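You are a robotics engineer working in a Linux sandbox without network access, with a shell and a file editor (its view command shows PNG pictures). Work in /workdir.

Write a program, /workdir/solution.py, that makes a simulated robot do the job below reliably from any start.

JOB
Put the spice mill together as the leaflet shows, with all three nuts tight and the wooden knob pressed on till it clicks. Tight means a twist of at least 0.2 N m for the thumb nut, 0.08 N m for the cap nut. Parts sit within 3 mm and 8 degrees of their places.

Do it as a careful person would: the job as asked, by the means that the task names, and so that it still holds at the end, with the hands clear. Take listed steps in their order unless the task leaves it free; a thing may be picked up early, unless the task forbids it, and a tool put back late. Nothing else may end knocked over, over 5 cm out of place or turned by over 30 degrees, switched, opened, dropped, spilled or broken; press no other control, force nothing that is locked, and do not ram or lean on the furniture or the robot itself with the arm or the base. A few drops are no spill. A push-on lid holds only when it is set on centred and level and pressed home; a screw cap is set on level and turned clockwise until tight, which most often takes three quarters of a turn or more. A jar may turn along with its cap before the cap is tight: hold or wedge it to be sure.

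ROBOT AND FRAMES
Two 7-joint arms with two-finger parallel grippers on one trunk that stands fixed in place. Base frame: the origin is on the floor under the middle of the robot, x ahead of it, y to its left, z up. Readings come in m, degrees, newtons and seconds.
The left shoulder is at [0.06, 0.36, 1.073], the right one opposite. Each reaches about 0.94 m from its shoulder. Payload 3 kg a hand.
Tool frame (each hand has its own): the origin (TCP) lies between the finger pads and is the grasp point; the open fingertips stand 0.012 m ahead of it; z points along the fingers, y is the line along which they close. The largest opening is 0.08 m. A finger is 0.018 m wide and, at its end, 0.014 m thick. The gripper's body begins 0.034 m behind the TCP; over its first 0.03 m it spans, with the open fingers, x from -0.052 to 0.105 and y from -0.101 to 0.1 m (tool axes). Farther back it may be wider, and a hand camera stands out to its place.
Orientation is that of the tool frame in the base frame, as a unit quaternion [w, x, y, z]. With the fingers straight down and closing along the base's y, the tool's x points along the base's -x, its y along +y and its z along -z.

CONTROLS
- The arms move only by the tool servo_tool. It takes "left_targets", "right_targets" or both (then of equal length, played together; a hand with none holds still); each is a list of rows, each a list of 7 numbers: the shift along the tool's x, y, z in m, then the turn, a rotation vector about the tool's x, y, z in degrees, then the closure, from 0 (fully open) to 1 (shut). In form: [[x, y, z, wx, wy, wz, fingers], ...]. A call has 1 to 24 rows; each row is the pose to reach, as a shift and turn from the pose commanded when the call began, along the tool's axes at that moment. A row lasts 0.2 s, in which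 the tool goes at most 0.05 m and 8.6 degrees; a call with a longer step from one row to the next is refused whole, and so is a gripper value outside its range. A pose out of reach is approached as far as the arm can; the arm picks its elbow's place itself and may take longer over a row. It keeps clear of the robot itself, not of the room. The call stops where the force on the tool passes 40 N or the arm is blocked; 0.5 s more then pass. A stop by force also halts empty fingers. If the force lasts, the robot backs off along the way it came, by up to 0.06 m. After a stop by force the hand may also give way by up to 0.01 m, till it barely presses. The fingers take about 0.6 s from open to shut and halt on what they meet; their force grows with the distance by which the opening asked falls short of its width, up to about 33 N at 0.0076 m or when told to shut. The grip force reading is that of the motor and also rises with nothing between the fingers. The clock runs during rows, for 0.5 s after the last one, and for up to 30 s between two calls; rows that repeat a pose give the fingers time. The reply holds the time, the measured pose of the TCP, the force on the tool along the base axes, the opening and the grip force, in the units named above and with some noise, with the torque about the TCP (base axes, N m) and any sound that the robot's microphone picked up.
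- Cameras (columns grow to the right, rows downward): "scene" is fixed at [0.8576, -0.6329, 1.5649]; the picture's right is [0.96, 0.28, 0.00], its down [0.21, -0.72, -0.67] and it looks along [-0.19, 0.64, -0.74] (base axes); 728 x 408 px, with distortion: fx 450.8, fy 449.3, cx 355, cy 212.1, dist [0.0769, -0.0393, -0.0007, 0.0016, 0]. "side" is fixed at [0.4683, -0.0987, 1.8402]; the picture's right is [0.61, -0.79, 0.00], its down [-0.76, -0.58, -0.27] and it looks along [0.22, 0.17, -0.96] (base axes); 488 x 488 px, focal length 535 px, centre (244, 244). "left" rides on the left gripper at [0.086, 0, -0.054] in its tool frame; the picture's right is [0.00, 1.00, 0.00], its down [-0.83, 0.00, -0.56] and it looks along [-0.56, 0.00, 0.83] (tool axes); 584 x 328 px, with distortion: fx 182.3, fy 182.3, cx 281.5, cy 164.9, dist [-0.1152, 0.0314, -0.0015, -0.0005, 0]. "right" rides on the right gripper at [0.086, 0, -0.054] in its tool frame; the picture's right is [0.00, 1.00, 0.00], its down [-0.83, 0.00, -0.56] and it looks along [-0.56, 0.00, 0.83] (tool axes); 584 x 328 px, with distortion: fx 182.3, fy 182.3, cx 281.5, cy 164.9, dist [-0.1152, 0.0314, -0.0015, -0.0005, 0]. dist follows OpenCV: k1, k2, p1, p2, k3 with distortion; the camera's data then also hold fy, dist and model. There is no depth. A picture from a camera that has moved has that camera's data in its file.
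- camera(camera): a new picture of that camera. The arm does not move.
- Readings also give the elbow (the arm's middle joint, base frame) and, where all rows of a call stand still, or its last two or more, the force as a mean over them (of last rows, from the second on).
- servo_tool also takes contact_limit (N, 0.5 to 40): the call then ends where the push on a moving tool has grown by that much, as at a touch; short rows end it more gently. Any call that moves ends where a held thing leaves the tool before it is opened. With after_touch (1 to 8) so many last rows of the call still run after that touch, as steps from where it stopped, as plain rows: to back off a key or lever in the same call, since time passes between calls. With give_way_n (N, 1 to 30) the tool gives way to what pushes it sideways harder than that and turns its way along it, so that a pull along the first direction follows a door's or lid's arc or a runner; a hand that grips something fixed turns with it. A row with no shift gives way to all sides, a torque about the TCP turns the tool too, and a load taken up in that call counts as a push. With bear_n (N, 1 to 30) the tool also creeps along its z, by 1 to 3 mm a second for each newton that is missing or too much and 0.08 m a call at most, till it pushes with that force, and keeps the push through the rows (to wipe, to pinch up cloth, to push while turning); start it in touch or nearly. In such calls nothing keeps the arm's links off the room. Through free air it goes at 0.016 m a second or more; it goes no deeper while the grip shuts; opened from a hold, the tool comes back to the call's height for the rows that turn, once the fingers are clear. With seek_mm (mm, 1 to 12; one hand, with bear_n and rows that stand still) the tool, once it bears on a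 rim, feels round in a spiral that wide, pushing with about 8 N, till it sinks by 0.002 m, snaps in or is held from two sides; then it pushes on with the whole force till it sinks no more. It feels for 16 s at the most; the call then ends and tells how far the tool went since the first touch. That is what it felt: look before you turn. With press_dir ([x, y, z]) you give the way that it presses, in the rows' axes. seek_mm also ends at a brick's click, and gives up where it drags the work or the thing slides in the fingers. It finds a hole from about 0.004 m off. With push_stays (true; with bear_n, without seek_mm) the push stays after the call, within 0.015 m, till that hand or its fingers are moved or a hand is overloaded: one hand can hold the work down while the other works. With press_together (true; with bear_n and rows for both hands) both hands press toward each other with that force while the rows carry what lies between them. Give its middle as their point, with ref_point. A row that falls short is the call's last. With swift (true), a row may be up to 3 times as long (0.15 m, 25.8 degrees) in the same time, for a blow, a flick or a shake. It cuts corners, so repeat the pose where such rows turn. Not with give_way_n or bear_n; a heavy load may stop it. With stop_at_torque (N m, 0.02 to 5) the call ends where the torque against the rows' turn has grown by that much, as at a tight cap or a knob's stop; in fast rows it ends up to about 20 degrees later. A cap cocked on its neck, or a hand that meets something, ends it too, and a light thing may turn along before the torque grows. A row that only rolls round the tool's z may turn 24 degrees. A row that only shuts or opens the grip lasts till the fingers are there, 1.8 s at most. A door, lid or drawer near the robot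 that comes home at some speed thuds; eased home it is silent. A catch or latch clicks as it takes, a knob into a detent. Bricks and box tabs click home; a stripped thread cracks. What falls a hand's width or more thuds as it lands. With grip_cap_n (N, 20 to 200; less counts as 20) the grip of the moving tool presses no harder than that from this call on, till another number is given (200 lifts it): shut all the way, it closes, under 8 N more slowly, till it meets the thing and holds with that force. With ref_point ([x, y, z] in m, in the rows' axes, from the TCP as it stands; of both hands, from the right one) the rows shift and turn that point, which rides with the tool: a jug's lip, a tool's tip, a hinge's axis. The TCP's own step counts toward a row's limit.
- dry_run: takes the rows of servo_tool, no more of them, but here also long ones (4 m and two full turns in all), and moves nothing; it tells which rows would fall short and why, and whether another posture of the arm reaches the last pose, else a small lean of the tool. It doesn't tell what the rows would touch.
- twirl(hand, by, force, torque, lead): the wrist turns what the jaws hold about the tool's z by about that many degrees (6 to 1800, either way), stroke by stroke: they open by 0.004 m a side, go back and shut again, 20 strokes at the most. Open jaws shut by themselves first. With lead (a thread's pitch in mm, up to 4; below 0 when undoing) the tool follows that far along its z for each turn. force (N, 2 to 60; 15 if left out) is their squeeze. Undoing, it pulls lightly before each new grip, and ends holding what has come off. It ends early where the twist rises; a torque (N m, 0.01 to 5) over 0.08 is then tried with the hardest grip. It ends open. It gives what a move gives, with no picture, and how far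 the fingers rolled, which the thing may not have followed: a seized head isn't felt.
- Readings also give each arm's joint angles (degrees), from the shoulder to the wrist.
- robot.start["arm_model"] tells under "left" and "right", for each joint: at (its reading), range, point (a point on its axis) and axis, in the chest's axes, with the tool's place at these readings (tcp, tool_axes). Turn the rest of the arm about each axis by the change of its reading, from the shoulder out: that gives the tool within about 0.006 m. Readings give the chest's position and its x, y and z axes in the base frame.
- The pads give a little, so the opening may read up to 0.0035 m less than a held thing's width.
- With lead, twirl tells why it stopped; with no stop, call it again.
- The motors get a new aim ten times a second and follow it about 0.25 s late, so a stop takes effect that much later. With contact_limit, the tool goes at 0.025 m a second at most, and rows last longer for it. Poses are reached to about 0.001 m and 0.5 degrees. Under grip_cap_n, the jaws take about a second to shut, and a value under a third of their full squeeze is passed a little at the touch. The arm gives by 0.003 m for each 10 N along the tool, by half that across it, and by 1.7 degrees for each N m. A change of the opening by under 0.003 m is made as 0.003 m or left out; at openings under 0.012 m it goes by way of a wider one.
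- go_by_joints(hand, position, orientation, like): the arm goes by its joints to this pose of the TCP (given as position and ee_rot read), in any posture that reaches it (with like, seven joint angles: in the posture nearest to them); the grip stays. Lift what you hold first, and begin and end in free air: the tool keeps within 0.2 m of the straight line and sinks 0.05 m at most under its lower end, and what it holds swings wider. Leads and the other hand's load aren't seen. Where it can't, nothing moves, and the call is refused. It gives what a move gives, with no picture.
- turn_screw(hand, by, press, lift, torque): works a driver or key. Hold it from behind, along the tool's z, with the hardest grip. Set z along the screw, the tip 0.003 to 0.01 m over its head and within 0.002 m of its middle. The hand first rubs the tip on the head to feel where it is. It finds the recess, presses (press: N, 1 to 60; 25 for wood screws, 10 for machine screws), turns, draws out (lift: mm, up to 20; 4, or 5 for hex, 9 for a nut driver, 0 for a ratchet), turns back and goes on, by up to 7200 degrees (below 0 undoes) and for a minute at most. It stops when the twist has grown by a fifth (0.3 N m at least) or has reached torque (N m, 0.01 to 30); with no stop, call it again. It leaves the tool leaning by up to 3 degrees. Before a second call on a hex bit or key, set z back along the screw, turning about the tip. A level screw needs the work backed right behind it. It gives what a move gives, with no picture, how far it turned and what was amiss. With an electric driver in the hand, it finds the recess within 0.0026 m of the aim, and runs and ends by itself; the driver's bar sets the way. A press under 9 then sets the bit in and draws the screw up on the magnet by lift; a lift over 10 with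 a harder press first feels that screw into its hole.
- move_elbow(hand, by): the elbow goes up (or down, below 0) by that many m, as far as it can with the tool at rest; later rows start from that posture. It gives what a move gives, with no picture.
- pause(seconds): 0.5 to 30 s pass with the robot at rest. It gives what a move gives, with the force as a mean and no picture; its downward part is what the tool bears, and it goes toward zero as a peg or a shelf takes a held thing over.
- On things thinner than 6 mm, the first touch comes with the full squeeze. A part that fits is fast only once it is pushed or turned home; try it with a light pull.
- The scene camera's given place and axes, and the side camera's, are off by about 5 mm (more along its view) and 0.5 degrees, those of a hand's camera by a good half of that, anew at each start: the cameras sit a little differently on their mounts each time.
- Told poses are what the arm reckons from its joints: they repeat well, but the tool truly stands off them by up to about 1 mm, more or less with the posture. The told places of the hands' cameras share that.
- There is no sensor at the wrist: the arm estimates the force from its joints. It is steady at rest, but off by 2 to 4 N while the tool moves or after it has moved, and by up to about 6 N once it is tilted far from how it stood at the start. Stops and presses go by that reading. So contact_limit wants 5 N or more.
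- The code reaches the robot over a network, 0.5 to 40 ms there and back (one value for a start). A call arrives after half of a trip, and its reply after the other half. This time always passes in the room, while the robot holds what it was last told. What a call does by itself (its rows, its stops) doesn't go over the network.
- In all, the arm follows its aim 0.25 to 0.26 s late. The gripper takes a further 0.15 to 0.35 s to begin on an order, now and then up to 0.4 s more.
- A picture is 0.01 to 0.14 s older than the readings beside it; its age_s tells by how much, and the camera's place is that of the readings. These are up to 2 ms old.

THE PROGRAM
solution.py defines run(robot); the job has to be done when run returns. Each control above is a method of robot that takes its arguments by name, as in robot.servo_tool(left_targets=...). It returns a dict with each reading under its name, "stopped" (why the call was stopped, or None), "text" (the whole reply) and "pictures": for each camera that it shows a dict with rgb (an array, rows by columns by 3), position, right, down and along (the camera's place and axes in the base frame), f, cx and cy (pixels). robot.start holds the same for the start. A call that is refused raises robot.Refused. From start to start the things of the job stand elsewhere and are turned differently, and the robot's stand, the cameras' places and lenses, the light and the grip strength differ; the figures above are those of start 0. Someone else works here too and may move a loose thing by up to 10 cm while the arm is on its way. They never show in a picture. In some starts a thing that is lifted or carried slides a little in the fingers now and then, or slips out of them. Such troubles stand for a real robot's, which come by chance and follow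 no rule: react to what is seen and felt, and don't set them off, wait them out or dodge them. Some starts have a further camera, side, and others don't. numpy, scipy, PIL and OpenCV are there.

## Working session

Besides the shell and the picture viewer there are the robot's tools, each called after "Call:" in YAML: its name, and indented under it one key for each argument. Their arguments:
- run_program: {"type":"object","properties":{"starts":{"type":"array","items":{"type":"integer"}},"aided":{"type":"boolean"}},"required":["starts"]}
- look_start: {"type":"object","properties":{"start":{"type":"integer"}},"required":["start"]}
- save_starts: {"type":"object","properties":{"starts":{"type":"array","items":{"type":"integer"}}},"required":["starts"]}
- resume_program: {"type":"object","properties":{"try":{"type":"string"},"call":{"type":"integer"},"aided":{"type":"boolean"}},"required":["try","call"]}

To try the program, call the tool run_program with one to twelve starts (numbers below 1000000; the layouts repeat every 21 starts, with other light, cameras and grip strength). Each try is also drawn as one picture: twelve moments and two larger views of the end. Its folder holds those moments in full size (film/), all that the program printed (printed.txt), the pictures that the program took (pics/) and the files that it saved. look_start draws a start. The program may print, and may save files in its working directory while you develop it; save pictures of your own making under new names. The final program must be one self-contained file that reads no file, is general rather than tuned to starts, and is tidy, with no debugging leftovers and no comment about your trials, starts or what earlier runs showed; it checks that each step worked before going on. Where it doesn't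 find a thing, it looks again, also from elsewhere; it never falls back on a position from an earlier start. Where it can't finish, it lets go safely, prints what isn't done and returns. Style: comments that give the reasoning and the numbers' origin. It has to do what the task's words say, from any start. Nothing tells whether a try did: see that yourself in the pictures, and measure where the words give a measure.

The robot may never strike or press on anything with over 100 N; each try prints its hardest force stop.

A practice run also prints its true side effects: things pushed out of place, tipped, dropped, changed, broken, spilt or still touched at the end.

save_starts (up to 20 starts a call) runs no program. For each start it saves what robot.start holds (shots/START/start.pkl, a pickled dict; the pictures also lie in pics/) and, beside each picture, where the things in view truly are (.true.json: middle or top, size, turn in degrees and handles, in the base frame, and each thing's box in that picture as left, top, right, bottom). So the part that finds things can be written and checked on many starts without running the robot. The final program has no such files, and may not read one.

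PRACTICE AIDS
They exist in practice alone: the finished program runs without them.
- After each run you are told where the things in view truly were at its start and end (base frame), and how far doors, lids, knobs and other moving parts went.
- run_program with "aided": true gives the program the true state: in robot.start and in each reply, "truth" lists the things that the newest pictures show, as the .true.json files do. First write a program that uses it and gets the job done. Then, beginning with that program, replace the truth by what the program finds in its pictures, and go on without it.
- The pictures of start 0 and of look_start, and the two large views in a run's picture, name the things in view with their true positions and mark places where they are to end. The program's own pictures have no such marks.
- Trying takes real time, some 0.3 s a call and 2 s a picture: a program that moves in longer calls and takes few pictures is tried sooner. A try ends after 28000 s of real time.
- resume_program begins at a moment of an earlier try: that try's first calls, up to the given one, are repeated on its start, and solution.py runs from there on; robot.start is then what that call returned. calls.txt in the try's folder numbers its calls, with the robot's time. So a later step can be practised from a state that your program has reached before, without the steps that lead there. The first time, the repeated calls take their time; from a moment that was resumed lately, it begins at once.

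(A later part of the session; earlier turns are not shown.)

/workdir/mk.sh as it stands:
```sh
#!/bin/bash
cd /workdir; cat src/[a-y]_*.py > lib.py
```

```bash
cd /workdir && python3 final.py && cp final_solution.py solution.py && cp -r src src_045 && sed -n 1,620p solution.py
```

```text
unused in outlines {'step', 'eye'}
attrs never read set() 2063 lines, longest 160
"""Puts the spice mill together as its leaflet shows.

The hands' cameras are calibrated on the mill's case, and every part is found by its colour and by fitting the edges
of a small solid model. Grips are planned against those models. A part is looked at before it is grasped, while it
hangs over its place and after it has been let go, and is lowered by feel. When a step fails, the table is looked
over anew, what has fallen is set upright, and the step is tried again.

The parts' sizes and seats were measured in pictures; those of the hand and the arm come from the robot's data.
"""

import itertools
from functools import cached_property

import cv2
import numpy as np
from scipy.ndimage import binary_fill_holes, map_coordinates, maximum_filter
from scipy.optimize import least_squares
from scipy.spatial import Delaunay, cKDTree
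from scipy.spatial.transform import Rotation

# Lengths are millimetres and angles degrees throughout; only class Arm speaks metres to the robot.
X, Y, Z = np.eye(3)


def turn(axis, degrees):
    return Rotation.from_rotvec(np.asarray(axis, float) * degrees, degrees=True).as_matrix()


def heading(degrees):
    return np.array([np.cos(np.radians(degrees)), np.sin(np.radians(degrees)), 0.0])


def bearing(vector):
    return float(np.degrees(np.arctan2(vector[1], vector[0])))


def wrap(degrees, period=360.0):
    return (degrees + period / 2) % period - period / 2


def flat(vector):
    return float(np.hypot(vector[0], vector[1]))


def unit(vectors):
    return vectors / (np.linalg.norm(vectors, axis=-1, keepdims=True) + 1e-12)


class Pose:
    """A rigid placement: rotation R and origin p."""

    def __init__(self, p=(0, 0, 0), R=np.eye(3)):
        self.p, self.R = np.array(p, float), np.array(R, float)

    @staticmethod
    def upright(p, yaw=0.0):
        return Pose(p, turn(Z, yaw))

    def __matmul__(self, other):
        return Pose(self.p + self.R @ other.p, self.R @ other.R)

    def __call__(self, points):
        return np.asarray(points, float) @ self.R.T + self.p

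    def inverse(self):
        return Pose(-self.R.T @ self.p, self.R.T)

    def shifted(self, by):
        return Pose(self.p + by, self.R)

    def turned(self, axis, degrees, about=None):
        about, R = self.p if about is None else about, turn(axis, degrees)
        return Pose(about + R @ (self.p - about), R @ self.R)

    def angle_to(self, other):
        return float(np.degrees(Rotation.from_matrix(self.R.T @ other.R).magnitude()))

    def toward(self, other, share):
        spin = Rotation.from_matrix(self.R.T @ other.R).as_rotvec() * share
        return Pose(self.p + (other.p - self.p) * share, self.R @ Rotation.from_rotvec(spin).as_matrix())

    @property
    def yaw(self):
        return bearing(self.R[:, 0])

    @property
    def lean(self):
        return float(np.degrees(np.arccos(np.clip(self.R[2, 2], -1, 1))))


class Round:
    """An upright cylinder or cone from z0 to z1, of diameter d0 below and d1 above."""

    def __init__(self, d0, z0, z1, d1=None, at=(0, 0), cut=False):
        self.r0, self.r1 = d0 / 2, (d0 if d1 is None else d1) / 2
        self.z0, self.z1, self.at, self.cut = z0, z1, np.array([*at, 0.0]), cut

    def depth(self, points):
        """How far points lie outside (below 0: inside), roughly."""
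        z = points[..., 2]
        radius = self.r0 + (self.r1 - self.r0) * np.clip((z - self.z0) / (self.z1 - self.z0), 0, 1)
        out = np.hypot(points[..., 0] - self.at[0], points[..., 1] - self.at[1]) - radius
        return np.maximum(out, np.maximum(self.z0 - z, z - self.z1))

    def creases(self, step):
        for radius, z in ((self.r0, self.z0), (self.r1, self.z1)):
            angle = np.linspace(0, 2 * np.pi, max(12, int(2 * np.pi * radius / step)), endpoint=False)
            out = np.c_[np.cos(angle), np.sin(angle), 0 * angle]
            yield self.at + out * radius + Z * z, np.cross(Z, out)

    def outlines(self, eye, step):
        """The two lines along which sight rays from eye graze the side."""
        eye = eye - self.at
        radius = self.r0 + (self.r1 - self.r0) * (eye[2] - self.z0) / (self.z1 - self.z0)
        if abs(radius) < flat(eye):
            for side in (-1, 1):
                out = heading(bearing(eye) + side * np.degrees(np.arccos(radius / flat(eye))))
                yield segment(self.at + out * self.r0 + Z * self.z0, self.at + out * self.r1 + Z * self.z1, step)


class Prism:
    """An upright prism over a convex polygon whose corners run anticlockwise."""

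    def __init__(self, corners, z0, z1, cut=False):
        self.corners, self.z0, self.z1, self.cut = np.array(corners, float), z0, z1, cut
        along = unit(np.roll(self.corners, -1, 0) - self.corners)
        self.normals = np.c_[along[:, 1], -along[:, 0]]
        self.offsets = (self.normals * self.corners).sum(1)

    def depth(self, points):
        out = np.maximum(self.z0 - points[..., 2], points[..., 2] - self.z1)
        for (nx, ny), offset in zip(self.normals, self.offsets):
            out = np.maximum(out, points[..., 0] * nx + points[..., 1] * ny - offset)
        return out

    def creases(self, step):
        for a, b in zip(self.corners, np.roll(self.corners, -1, 0)):
            yield segment([*a, self.z0], [*b, self.z0], step)
            yield segment([*a, self.z1], [*b, self.z1], step)
            yield segment([*a, self.z0], [*a, self.z1], step)

    def outlines(self, eye, step):
        return ()


def segment(a, b, step):
    a, b = np.array(a, float), np.array(b, float)
    count = max(2, int(np.linalg.norm(b - a) / step))
    return a + np.outer((np.arange(count) + 0.5) / count, b - a), np.tile(unit(b - a), (count, 1))


def box(x0, x1, y0, y1, z0, z1, cut=False):
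    return Prism([(x0, y0), (x1, y0), (x1, y1), (x0, y1)], z0, z1, cut)


def hexagon(across_flats, z0, z1, cut=False):
    """A hexagon with two flats facing along x, as on all keyed parts of the mill."""
    return Prism([heading(30 + 60 * k)[:2] * across_flats / np.sqrt(3) for k in range(6)], z0, z1, cut)


class Shape:
    """A solid made by adding and cutting pieces in turn, with the edges that a camera can see on it."""

    def __init__(self, *pieces, step=1.2):
        self.pieces, self.step = pieces, step
        points, tangents = (np.vstack(c) for c in zip(*(c for p in pieces for c in p.creases(step))))
        # The share of a small circle round an edge that lies in the solid tells a sharp crease from
        # a shallow one, and both from lines that are buried or in the air.
        a = unit(np.cross(tangents, [0.3, 0.2, 1.0]))
        angle = (np.arange(24)[:, None, None] + 0.37) * np.pi / 12
        ring = points + 0.3 * (a * np.cos(angle) + np.cross(tangents, a) * np.sin(angle))
        share = (self.depth(ring) < 0).mean(0)
        real = (share > 0.05) & (share < 0.95) & (abs(share - 0.5) > 0.03)
        self.points, self.tangents, self.sharp = points[real], tangents[real], abs(share[real] - 0.5) > 0.15
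        self.low, self.high = self.points.min(0), self.points.max(0)
        # Points 4 mm apart all over the surface, and across its openings.
        grid = np.stack(np.meshgrid(*(np.arange(a - 1, b + 3, 4.0) for a, b in zip(self.low, self.high))), -1).reshape(-1, 3)
        grid = grid[abs(self.depth(grid)) <= 2]
        slope = unit(np.stack([self.depth(grid + 0.05 * e) - self.depth(grid - 0.05 * e) for e in (X, Y, Z)], 1))
        self.skin = np.vstack([grid - slope * self.depth(grid)[:, None], self.points[::2]])

    def depth(self, points):
        out = np.full(points.shape[:-1], 1e6)
        for piece in self.pieces:
            out = np.maximum(out, -piece.depth(points)) if piece.cut else np.minimum(out, piece.depth(points))
        return out

    @cached_property
    def corners(self):
        """For each added piece, points whose hull it is."""
        return [np.vstack([line for line, _ in piece.creases(self.step)]) for piece in self.pieces if not piece.cut]

    @cached_property
    def walls(self):
        """The skin without the points that lie across openings."""
        return self.skin[(self.depth(self.skin + np.array(list(itertools.product((-0.4, 0.4), repeat=3)))[:, None]) < 0).any(0)]

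    @cached_property
    def middle(self):
        """The centre of gravity."""
        grid = self.low + (self.high - self.low) * (np.indices((40, 40, 40)).reshape(3, -1).T + 0.5) / 40
        return grid[self.depth(grid) < 0].mean(0)

    def blocks(self, points, eye, margin=-0.12):
        """Whether the solid, grown by margin, stands between each of points and eye."""
        rays = unit(eye - points) + 1e-9
        ends = (np.stack([self.low - 2 - margin, self.high + 2 + margin])[:, None] - points) / rays
        near = np.maximum(ends.min(0).max(1), 0.5)
        far = np.minimum(ends.max(0).min(1), np.linalg.norm(eye - points, axis=1))
        blocked, crossing = np.zeros(len(points), bool), far > near
        steps = near[crossing] + (far - near)[crossing] * np.linspace(0, 1, 48)[:, None] ** 1.7
        blocked[crossing] = (self.depth(points[crossing] + steps[..., None] * rays[crossing]) < margin).any(0)
        return blocked

    def edges(self, eye):
        """Points and tangents of the sharp creases and the outlines that are seen from eye."""
        behind = self.points + unit(self.points - eye) * np.array([0.5, 1.5])[:, None, None]
        wanted = self.sharp | (self.depth(behind) > 0).all(0)
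        points, tangents = [self.points[wanted]], [self.tangents[wanted]]
        for piece in self.pieces:
            if not piece.cut:
                for line, along in piece.outlines(eye, self.step):
                    bare = abs(self.depth(line)) < 0.05
                    points.append(line[bare])
                    tangents.append(along[bare])
        points, tangents = np.vstack(points), np.vstack(tangents)
        seen = ~self.blocks(points, eye)
        return points[seen], tangents[seen]


def rests(shape, period):
    """The ways in which shape can lie on a table, least tilted first, as poses with its middle over the origin."""
    found, points = [], shape.points - shape.middle
    for toward in range(0, min(period, 271), 90):
        turns = [turn(Y, tilt) @ turn(Z, -toward) for tilt in range(-8, 189)]
        height = np.array([-(points @ R[2]).min() for R in turns])
        # A rest is a least height of the middle, which a tilt of 8 degrees either way raises by a hundredth or more.
        found += [Pose(Z * height[i] - turns[i] @ shape.middle, turns[i]) for i in range(8, 189)
                  if height[i] == height[i - 8:i + 9].min() and min(height[i - 8], height[i + 8]) > 1.011 * height[i]]
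    found.sort(key=lambda rest: rest.lean)
    return [rest for i, rest in enumerate(found) if all(rest.R[2] @ other.R[2] < 0.97 for other in found[:i])]


def lathe(*profile):
    """Pieces of a turned body from (diameter, height) pairs, bottom to top."""
    return [Round(d0, z0, z1, d1) for (d0, z0), (d1, z1) in zip(profile, profile[1:]) if z1 > z0]


def bore(diameter, z0, z1, top=None, at=(0, 0)):
    return Round(diameter, z0 - 0.01, z1 + 0.01, top, at, cut=True)


TABLE = 740.0
STUDS = (-50.0, 50.0)
CASE = Shape(box(-74.5, 74.5, -64.5, 64.5, 0, 14), box(-63, 63, -52, 52, 14, 84),
             box(-27.9, 27.9, -52.01, 40, 14, 52.6, cut=True), Round(62, 84, 93), hexagon(46.1, 84, 93.01, cut=True),
             bore(34, 60, 84), Round(16, 60, 80), bore(10, 60, 80),
             *(Round(d, z0, z1, at=(x, 0)) for x in STUDS for d, z0, z1 in ((11.8, 84, 140), (5.6, 140, 160))), step=2)
HOLDER = Shape(box(-30, 30, -30, 30, 0, 26), bore(10, 7, 26), step=1.5)
SHAFT = Shape(Round(9.4, 0, 19), Round(16, 19, 23), Round(10.8, 23, 40.6), Round(9.4, 40.6, 110.5),
              Round(8.5, 110.5, 120.8), Round(5.6, 120.8, 130.5))
SHAFT_TOP = Shape(Round(9.4, 106, 110.5), hexagon(7.9, 110.5, 120.8), Round(5.6, 120.8, 130.5), step=0.4)
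DRAWER = Shape(box(-26, 26, 0, 83, 0, 36), box(-22.7, 22.7, 3.5, 80.2, 1.5, 36.01, cut=True),
               box(-29.5, 29.5, -8.8, 0, 0, 43), box(-7.9, 7.9, -25.5, -16.2, 19, 24), step=2)
CONE = Shape(Round(29, 0, 24, 20.5), hexagon(10.6, -0.01, 24.01, cut=True), step=0.8)
RING = Shape(hexagon(44.6, 0, 21.3), bore(34.4, 0, 21.3, 33.3))
HOPPER = Shape(Round(59.6, 0, 12), Round(59.6, 12, 41.7, 82.3), bore(53.4, 12, 41.7, 76.1), bore(40.7, 0, 12), step=2)
BRIDGE = Shape(box(-62.8, 62.8, -13, 13, 0, 10), bore(17, 0, 10), *(bore(7.2, 0, 10, at=(x, 0)) for x in STUDS))
BUSH = Shape(Round(15.5, 0, 10), Round(23.8, 10, 20), bore(10.1, 0, 20))
NUT = Shape(Round(15.5, 0, 5), Round(26.8, 5, 15), bore(6.4, 0, 15))
SPACER = Shape(Round(27.8, 0, 12), bore(10.4, 0, 12))
CRANK = Shape(Round(24.3, 0, 10), box(0, 85, -6.2, 6.2, 0, 8.3), Round(19.5, 0, 10, at=(85, 0)),
              Round(5.5, 10, 26, at=(85, 0)), hexagon(8.6, -0.01, 10.01, cut=True))
CAP = Shape(*lathe((26.2, 0), (26.2, 16), (21.6, 19.3), (10, 21)))
KNOB = Shape(*lathe((18.8, 0), (18.8, 17), (25.8, 21.5), (25.8, 30.5), (21, 32.5), (12, 34)))
LEAFLET, LEAFLET_LEAN = Shape(box(-210, 210, 0, 4, 0, 306), step=5), 30

FINGER = Shape(box(-9, 9, 0, 14.5, -9, 12), box(-10, 10, 2, 20, -22, -6), box(-11, 11, 6, 27, -36, -18), step=3)
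PALM = Shape(box(-20, 20, -101, 101, -60, -34), step=8)
CAMERA = Pose([86, 0, -54], np.c_[[0, 1, 0], [-0.8271, 0, -0.5621], [-0.5621, 0, 0.8271]])


def hand_pieces(width):
    return [(PALM, Pose()), (FINGER, Pose(Y * width / 2)), (FINGER, Pose.upright(-Y * width / 2, 180))]


def grown(mask, pixels):
    return cv2.dilate(mask, cv2.getStructuringElement(cv2.MORPH_ELLIPSE, (2 * pixels + 1,) * 2))


class View:
    """One picture with its camera. mount corrects the told place of the camera; tool and width say where the hand was."""

    def __init__(self, picture, mount=None, tool=None, width=0.0):
        self.rgb = np.asarray(picture["rgb"], np.float32)
        left, _, right = np.linalg.svd(np.c_[picture["right"], picture["down"], picture["along"]])
        self.told = Pose(np.asarray(picture["position"]) * 1000, left @ right)
        self.camera = self.told @ (mount or Pose())
        self.focal = np.array([picture["f"], picture.get("fy", picture["f"])], float)
        self.centre = np.array([picture["cx"], picture["cy"]], float)
        self.dist = np.array(picture.get("dist", np.zeros(5)), float)
        self.tool, self.width = tool, width
        self.smooth = cv2.GaussianBlur(self.rgb, (0, 0), 0.6)

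    def project(self, points, camera=None):
        local = (camera or self.camera).inverse()(points)
        x, y = (local[..., i] / np.maximum(local[..., 2], 1.0) for i in (0, 1))
        k1, k2, p1, p2, k3 = self.dist
        r2 = np.minimum(x * x + y * y, 6.0)  # the lens polynomial holds only within the picture
        scale = 1 + r2 * (k1 + r2 * (k2 + r2 * k3))
        bent = np.stack([x * scale + 2 * p1 * x * y + p2 * (r2 + 2 * x * x),
                         y * scale + 2 * p2 * x * y + p1 * (r2 + 2 * y * y)], -1)
< truncated lines 315-341 >
...ne of the (shape, pose) pairs in hiding."""
        hand = [(shape, self.tool @ pose) for shape, pose in hand_pieces(self.width)]
        return 1 - np.float32(grown(np.max([self.silhouette(*thing) for thing in (*hand, *hiding)], axis=0), 1))

    @cached_property
    def tones(self):
        """Each pixel's hue, saturation and brightness against the table, which is the brightest large surface."""
        least = self.smooth.min(2)
        low, high = np.percentile(least, (70, 95))
        white = np.median(self.smooth[(least >= low) & (least <= high)], axis=0)
        rgb = np.float32(self.smooth * white.mean() / white)
        hsv = cv2.cvtColor(rgb, cv2.COLOR_RGB2HSV)
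        # Closing wipes out dark parts, up to 45 pixels wide, and keeps the arms' broad shadows.
        table = cv2.morphologyEx(cv2.medianBlur(np.uint8(np.clip(rgb.min(2), 0, 255)), 9), cv2.MORPH_CLOSE, np.ones((45, 45), np.uint8))
        return hsv[..., 0], hsv[..., 1], rgb.mean(2) / (cv2.blur(np.float32(table), (15, 15)) + 1)

    def colours(self, pixels):
        return np.stack([map_coordinates(self.smooth[..., c], [pixels[..., 1], pixels[..., 0]], order=1, mode="nearest")
                         for c in range(3)], -1)


class Trace:
    """The edges of a shape as one view should show them, with the picture's contrast across each."""

    STEP = 0.5  # pixels between samples across an edge

    def __init__(self, view, shape, pose, span, hiding=()):
        points, tangents = shape.edges(pose.inverse()(view.camera.p))
        seen = view.shows(pose(points), hiding)
        points, tangents = points[seen], tangents[seen]
        pixels = view.project(pose(points))
        along = view.project(pose(points + tangents)) - pixels
        # An edge that points at the camera has no direction in the picture.
        broad = np.linalg.norm(along, axis=1) * np.linalg.norm(pose(points) - view.camera.p, axis=1) > 0.25 * view.focal[0]
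        self.view, self.points, self.pixels, along = view, points[broad], pixels[broad], unit(along[broad])
        self.normals = np.c_[-along[:, 1], along[:, 0]]
        self.offsets = np.arange(-span, span + 0.01, self.STEP)
        across = np.arange(-span - 0.5, span + 0.51, self.STEP)[:, None] * self.normals[:, None]
        colour = sum(view.colours((self.pixels + side * along)[:, None] + across) for side in (-0.9, 0, 0.9)) / 3
        # Contrast counts relative to brightness, so that edges in the shade weigh as much as lit ones.
        level = colour.mean((1, 2))[:, None] + 40
        self.contrast = np.linalg.norm(colour[:, 2:] - colour[:, :-2], axis=2) / level

    def shift(self, pose, camera=None):
        """How many pixels each edge moves across itself when the shape takes another pose."""
        return ((self.view.project(pose(self.points), camera) - self.pixels) * self.normals).sum(1)

    def support(self, shifts):
        """The summed edge evidence, at most 1 a point, for each row of shifts."""
        index = np.rint((shifts - self.offsets[0]) / self.STEP).astype(int)
        inside = (index >= 0) & (index < len(self.offsets))
        evidence = self.contrast / (self.contrast + 0.12)
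        return (evidence[np.arange(len(self.points)), np.clip(index, 0, len(self.offsets) - 1)] * inside).sum(-1)

    def peaks(self, spread):
        """The offset of the likeliest real edge for each point, and a weight that is 0 where there is none."""
        c, rows = self.contrast, np.arange(len(self.points))
        is_peak = (c[:, 1:-1] >= c[:, :-2]) & (c[:, 1:-1] > c[:, 2:])
        merit = is_peak * c[:, 1:-1] * np.exp(-0.5 * (self.offsets[1:-1] / spread) ** 2)
        best = merit.argmax(1) + 1
        before, top, after = c[rows, best - 1], c[rows, best], c[rows, best + 1]
        found = self.offsets[best] + self.STEP * 0.5 * (before - after) / np.minimum(before - 2 * top + after, -1e-9)
        weight = (merit.max(1) > 0) * np.clip((top - 0.03) / 0.15, 0, 1)
        return np.where(weight > 0, found, 0.0), weight


def displaced(pose, freedoms, amounts):
    """pose moved by amounts along freedoms: ("slide", direction, reach) or ("spin", axis, reach, centre)."""
    moved = pose
    for (kind, axis, _, *centre), amount in zip(freedoms, amounts):
        moved = moved.shifted(axis * amount) if kind == "slide" else moved.turned(axis, amount, *centre)
    return moved


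def on_top(reach, yaw_reach=None):
    """The freedoms of a thing that stands upright."""
    return [("slide", X, reach), ("slide", Y, reach)] + ([] if yaw_reach is None else [("spin", Z, yaw_reach)])


def fit(views, shape, pose, freedoms, hiding=()):
    """Fit shape to the edges in views, starting from pose.

    Each freedom is first searched on a grid as far as its reach, then all are refined together.
    Returns the pose and the share of the expected edges that were found within a pixel of it.
    """
    def linear(traces):
        return [np.stack([t.shift(displaced(pose, freedoms, 0.1 * e)) / 0.1 for e in np.eye(len(freedoms))], 1) for t in traces]

    def trace(span):
        return [t for t in (Trace(v, shape, pose, span, hiding) for v in views) if len(t.points) > 5]

    reach = np.array([f[2] for f in freedoms], float)
    traces = trace(3)
    if traces and reach.any():
        rates = np.max([np.percentile(abs(j), 90, axis=0) for j in linear(traces)], axis=0)
        traces = trace(min(30, int(np.linalg.norm(rates * reach)) + 2))
        # One grid step moves the edges by about a pixel.
        axes = [np.linspace(-r, r, 2 * min(int(np.ceil(r * rate)), 10) + 1) for r, rate in zip(reach, rates)]
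        grid = np.array(list(itertools.product(*axes)))
        score = sum(np.concatenate([t.support(part @ j.T) for part in np.array_split(grid, len(grid) // 500 + 1)])
                    for t, j in zip(traces, linear(traces)))
        pose = displaced(pose, freedoms, grid[np.argmax(score)])
    quality = 0.0
    for spread in (1.5, 1.0, 0.8):
        traces = trace(3)
        if not traces:
            return pose, 0.0
        slopes = np.vstack(linear(traces))
        found, weight = (np.concatenate(c) for c in zip(*(t.peaks(spread) for t in traces)))
        amounts = np.zeros(len(freedoms))
        for _ in range(6):
            w = weight / (1 + ((found - slopes @ amounts) / (0.5 * spread)) ** 2)
            amounts = np.linalg.solve((slopes.T * w) @ slopes + 0.05 * np.eye(len(freedoms)), (slopes.T * w) @ found)
        pose = displaced(pose, freedoms, amounts)
        quality = float(((abs(found - slopes @ amounts) < 1.0) * np.minimum(1, 3 * weight)).mean())
    return pose, quality


def fit_best(view, shape, guesses, freedoms, hiding=()):
    """The best of the fits from several guesses. Faint edges, such as a hexagon's, are matched only from close by."""
    return max((fit([view], shape, guess, freedoms, hiding) for guess in guesses), key=lambda found: found[1])


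def fit_mount(views, mount, shape, pose, spreads):
    """Where a hand's camera truly sits, from views of one standing shape; edges are sought within each of spreads in turn.

    Returns the mount (the true camera in the told camera's axes), the shape's pose and the share of edges found.
    """
    for view in views:
        view.camera = view.told @ mount

    def moved(amounts):
        step = Pose(amounts[:3], Rotation.from_rotvec(amounts[3:6], degrees=True).as_matrix())
        return mount @ step, displaced(pose, on_top(0, 0), amounts[6:])

    for spread in spreads:
        traces = [Trace(view, shape, pose, int(2 * spread) + 2) for view in views]
        traces = [trace for trace in traces if len(trace.points) > 5]
        found, weight = (np.concatenate(c) for c in zip(*(t.peaks(spread) for t in traces)))

        def misses(amounts):
            camera, place = moved(amounts)
            return weight * (np.concatenate([t.shift(place, t.view.told @ camera) for t in traces]) - found)

        best = least_squares(misses, np.zeros(9), loss="cauchy", f_scale=0.5 * spread)
        mount, pose = moved(best.x)
        for view in views:
            view.camera = view.told @ mount
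    return mount, pose, float(((abs(best.fun) < 1) * np.minimum(1, 3 * weight)).mean())


def pointing(toward, tilt=0.0, roll=0.0):
    """The tool's axes with its camera side toward a bearing, and the fingers tilted from straight down that way."""
    return turn(Z, toward) @ turn(Y, -tilt) @ np.diag([1.0, -1.0, -1.0]) @ turn(X, roll)


def stretch(shoulder, pose):
    """How far the wrist must be from the shoulder: it lies 207 mm behind the TCP and 88 mm off the tool's axis."""
    arm = pose.p - pose.R[:, 2] * 207 - shoulder
    along = arm @ pose.R[:, 2]
    return float(np.hypot(along, np.sqrt(max(arm @ arm - along ** 2, 0)) - 88))


class Arm:
    """One arm. Every move is planned from the measured pose, so errors don't add up."""

    def __init__(self, robot, name):
        self.robot, self.name, self.side = robot, name, 1 if name == "left" else -1
        self.shoulder = np.array([60.0, 360.0 * self.side, 1073.0])
        self.reply, self.mount = robot.start, Pose()
        self.model = robot.start["arm_model"][name]
        self.load, self.held, self.girth = None, None, 0.0  # the part in the fingers, its pose in the tool's axes, and its width
        self.closure, self.heard = float(np.clip(1 - self.width / 80, 0, 1)), ""
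        self.stalls = 0  # how often it has run into its joints' stops during the step in hand

    def read(self, key):
        return self.reply[f"{self.name}_{key}"]

    @property
    def pose(self):
        w, x, y, z = self.read("ee_rot")
        return Pose(np.array(self.read("position")) * 1000, Rotation.from_quat([x, y, z, w]).as_matrix())

    @property
    def width(self):
        return self.read("gripper_width") * 1000

    @property
    def lost(self):
        """Whether the load has left the jaws: they are shut (the hopper's wall reads 3 mm) or on something else."""
        return self.load is not None and (self.width < 1.5 or abs(self.width - self.girth) > max(3, 0.15 * self.girth))

    @property
    def short(self):
        """Whether the last move ended at a limit of the arm."""
        return any("out of reach" in key for key in self.reply)

    def rows(self, poses):
        here, rows, last = self.pose.inverse(), [], np.zeros(3)
        for step in (here @ pose for pose in poses):
            # Past half a turn the rotation vector has to grow on, not flip over.
            spin = Rotation.from_matrix(step.R).as_rotvec(degrees=True)
            last = min(spin, spin - 360 * unit(spin), key=lambda option: np.linalg.norm(option - last))
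            rows.append([*map(float, step.p / 1000), *map(float, last), self.closure])
        return rows

    def servo(self, rows, **options):
        self.reply = self.robot.servo_tool(**{f"{self.name}_targets": rows}, **options)
        self.closure = rows[-1][6]
        self.heard += str(self.reply.get("heard", ""))
        return not self.reply["stopped"] and not self.short

    def play(self, poses, **options):
        """Follow poses; False if the arm was stopped or fell short."""
        return all(self.servo(self.rows(poses[i:i + 24]), **options) for i in range(0, len(poses), 24))

    def winding(self, pose):
        """The bearing of the tool's x, counted so that the wrist's dead zone is never crossed."""
        middle = bearing(pose.p - self.shoulder) + 132 * self.side
        return middle + wrap(bearing(pose.R[:, 1]) + 90 - middle)

    def between(self, a, b, step=35.0, swing=7.0):
        """Poses from a to b, the TCP in a straight line and the wrist turning the way that it can."""
        spin = self.winding(b) - self.winding(a)
        unspun = b.turned(Z, -spin)
        count = int(max(1, np.ceil(np.linalg.norm(b.p - a.p) / step), np.ceil(np.hypot(spin, a.angle_to(unspun)) / swing)))
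        return [a.toward(unspun, k / count).turned(Z, spin * k / count) for k in range(1, count + 1)]

    def drawn_in(self, a, b, step=25.0, swing=6.0):
        """The poses between a and b, drawn in toward the shoulder where a turning wrist would be out of reach."""
        limit = max(705, stretch(self.shoulder, a), stretch(self.shoulder, b)) + 1
        poses = []
        for pose in self.between(a, b, step, swing):
            while stretch(self.shoulder, pose) > limit:
                pose = pose.shifted(-2 * heading(bearing(pose.p - self.shoulder)))
            poses.append(pose)
        return poses

    def move(self, *goals, step=25.0, **options):
        """Go through goals; False if the arm was stopped or fell short."""
        return all(self.play(self.drawn_in(self.pose, goal, step), **options) for goal in goals)

    def settle(self, goal, within=0.6):
        """Go to goal, and take up what the servo leaves over."""
        for _ in range(3):
            if np.linalg.norm(self.pose.p - goal.p) < within and self.pose.angle_to(goal) < 0.3:
                break
            if not self.move(goal, step=5, contact_limit=10):
                break

    def withdraw(self, by):
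        """Draw the hand slowly out of a tight place. A finger that rubs on something is given three tries to get by."""
        goal = self.pose.shifted(by)
        return any(self.move(goal, step=5, contact_limit=10) for _ in range(3))

    def can(self, *goals):
        """Whether the joints allow the way through goals from the posture that the arm has now."""
        stations = [self.pose, *goals]
        poses = [pose for a, b in zip(stations, goals) for pose in self.drawn_in(a, b, step=150, swing=30)]
        reply = self.robot.dry_run(**{f"{self.name}_targets": self.rows(poses[:24])})
        return not any("fall short" in key for key in reply)

    def tool_at(self, joints):
        """The tool's pose at these joint angles."""
        chain, model = Pose(Z * self.shoulder[2]), self.model
        for angle, at, point, axis in zip(joints, model["at"], np.array(model["point"]) * 1000, model["axis"]):
            chain = chain @ Pose().turned(unit(np.array(axis)), angle - at, point)
        return chain @ Pose(np.array(model["tcp"]) * 1000, Rotation.from_matrix(np.transpose(model["tool_axes"])).as_matrix())

    def posture(self, tool):
        """Joint angles that reach tool with the elbow up and the forearm little rolled, or None if there are none."""
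        def misses(joints):
            miss = tool.inverse() @ self.tool_at(joints)
            return [*miss.p, *(3 * Rotation.from_matrix(miss.R).as_rotvec(degrees=True)), joints[2] / 50, joints[4] / 100]

        out = bearing(tool.p - self.shoulder)
        low, high = np.transpose(self.model["range"]) + [[4], [-4]]
        first = np.clip([-out * self.side, 45, 0, 85, 0, 30, (self.winding(tool) - out) * self.side - 180], low + 1, high - 1)
        best = least_squares(misses, first, bounds=(low, high), ftol=1e-3)
        return best.x if np.linalg.norm(best.fun[:6]) < 1 else None

    def unwind(self, goal):
```

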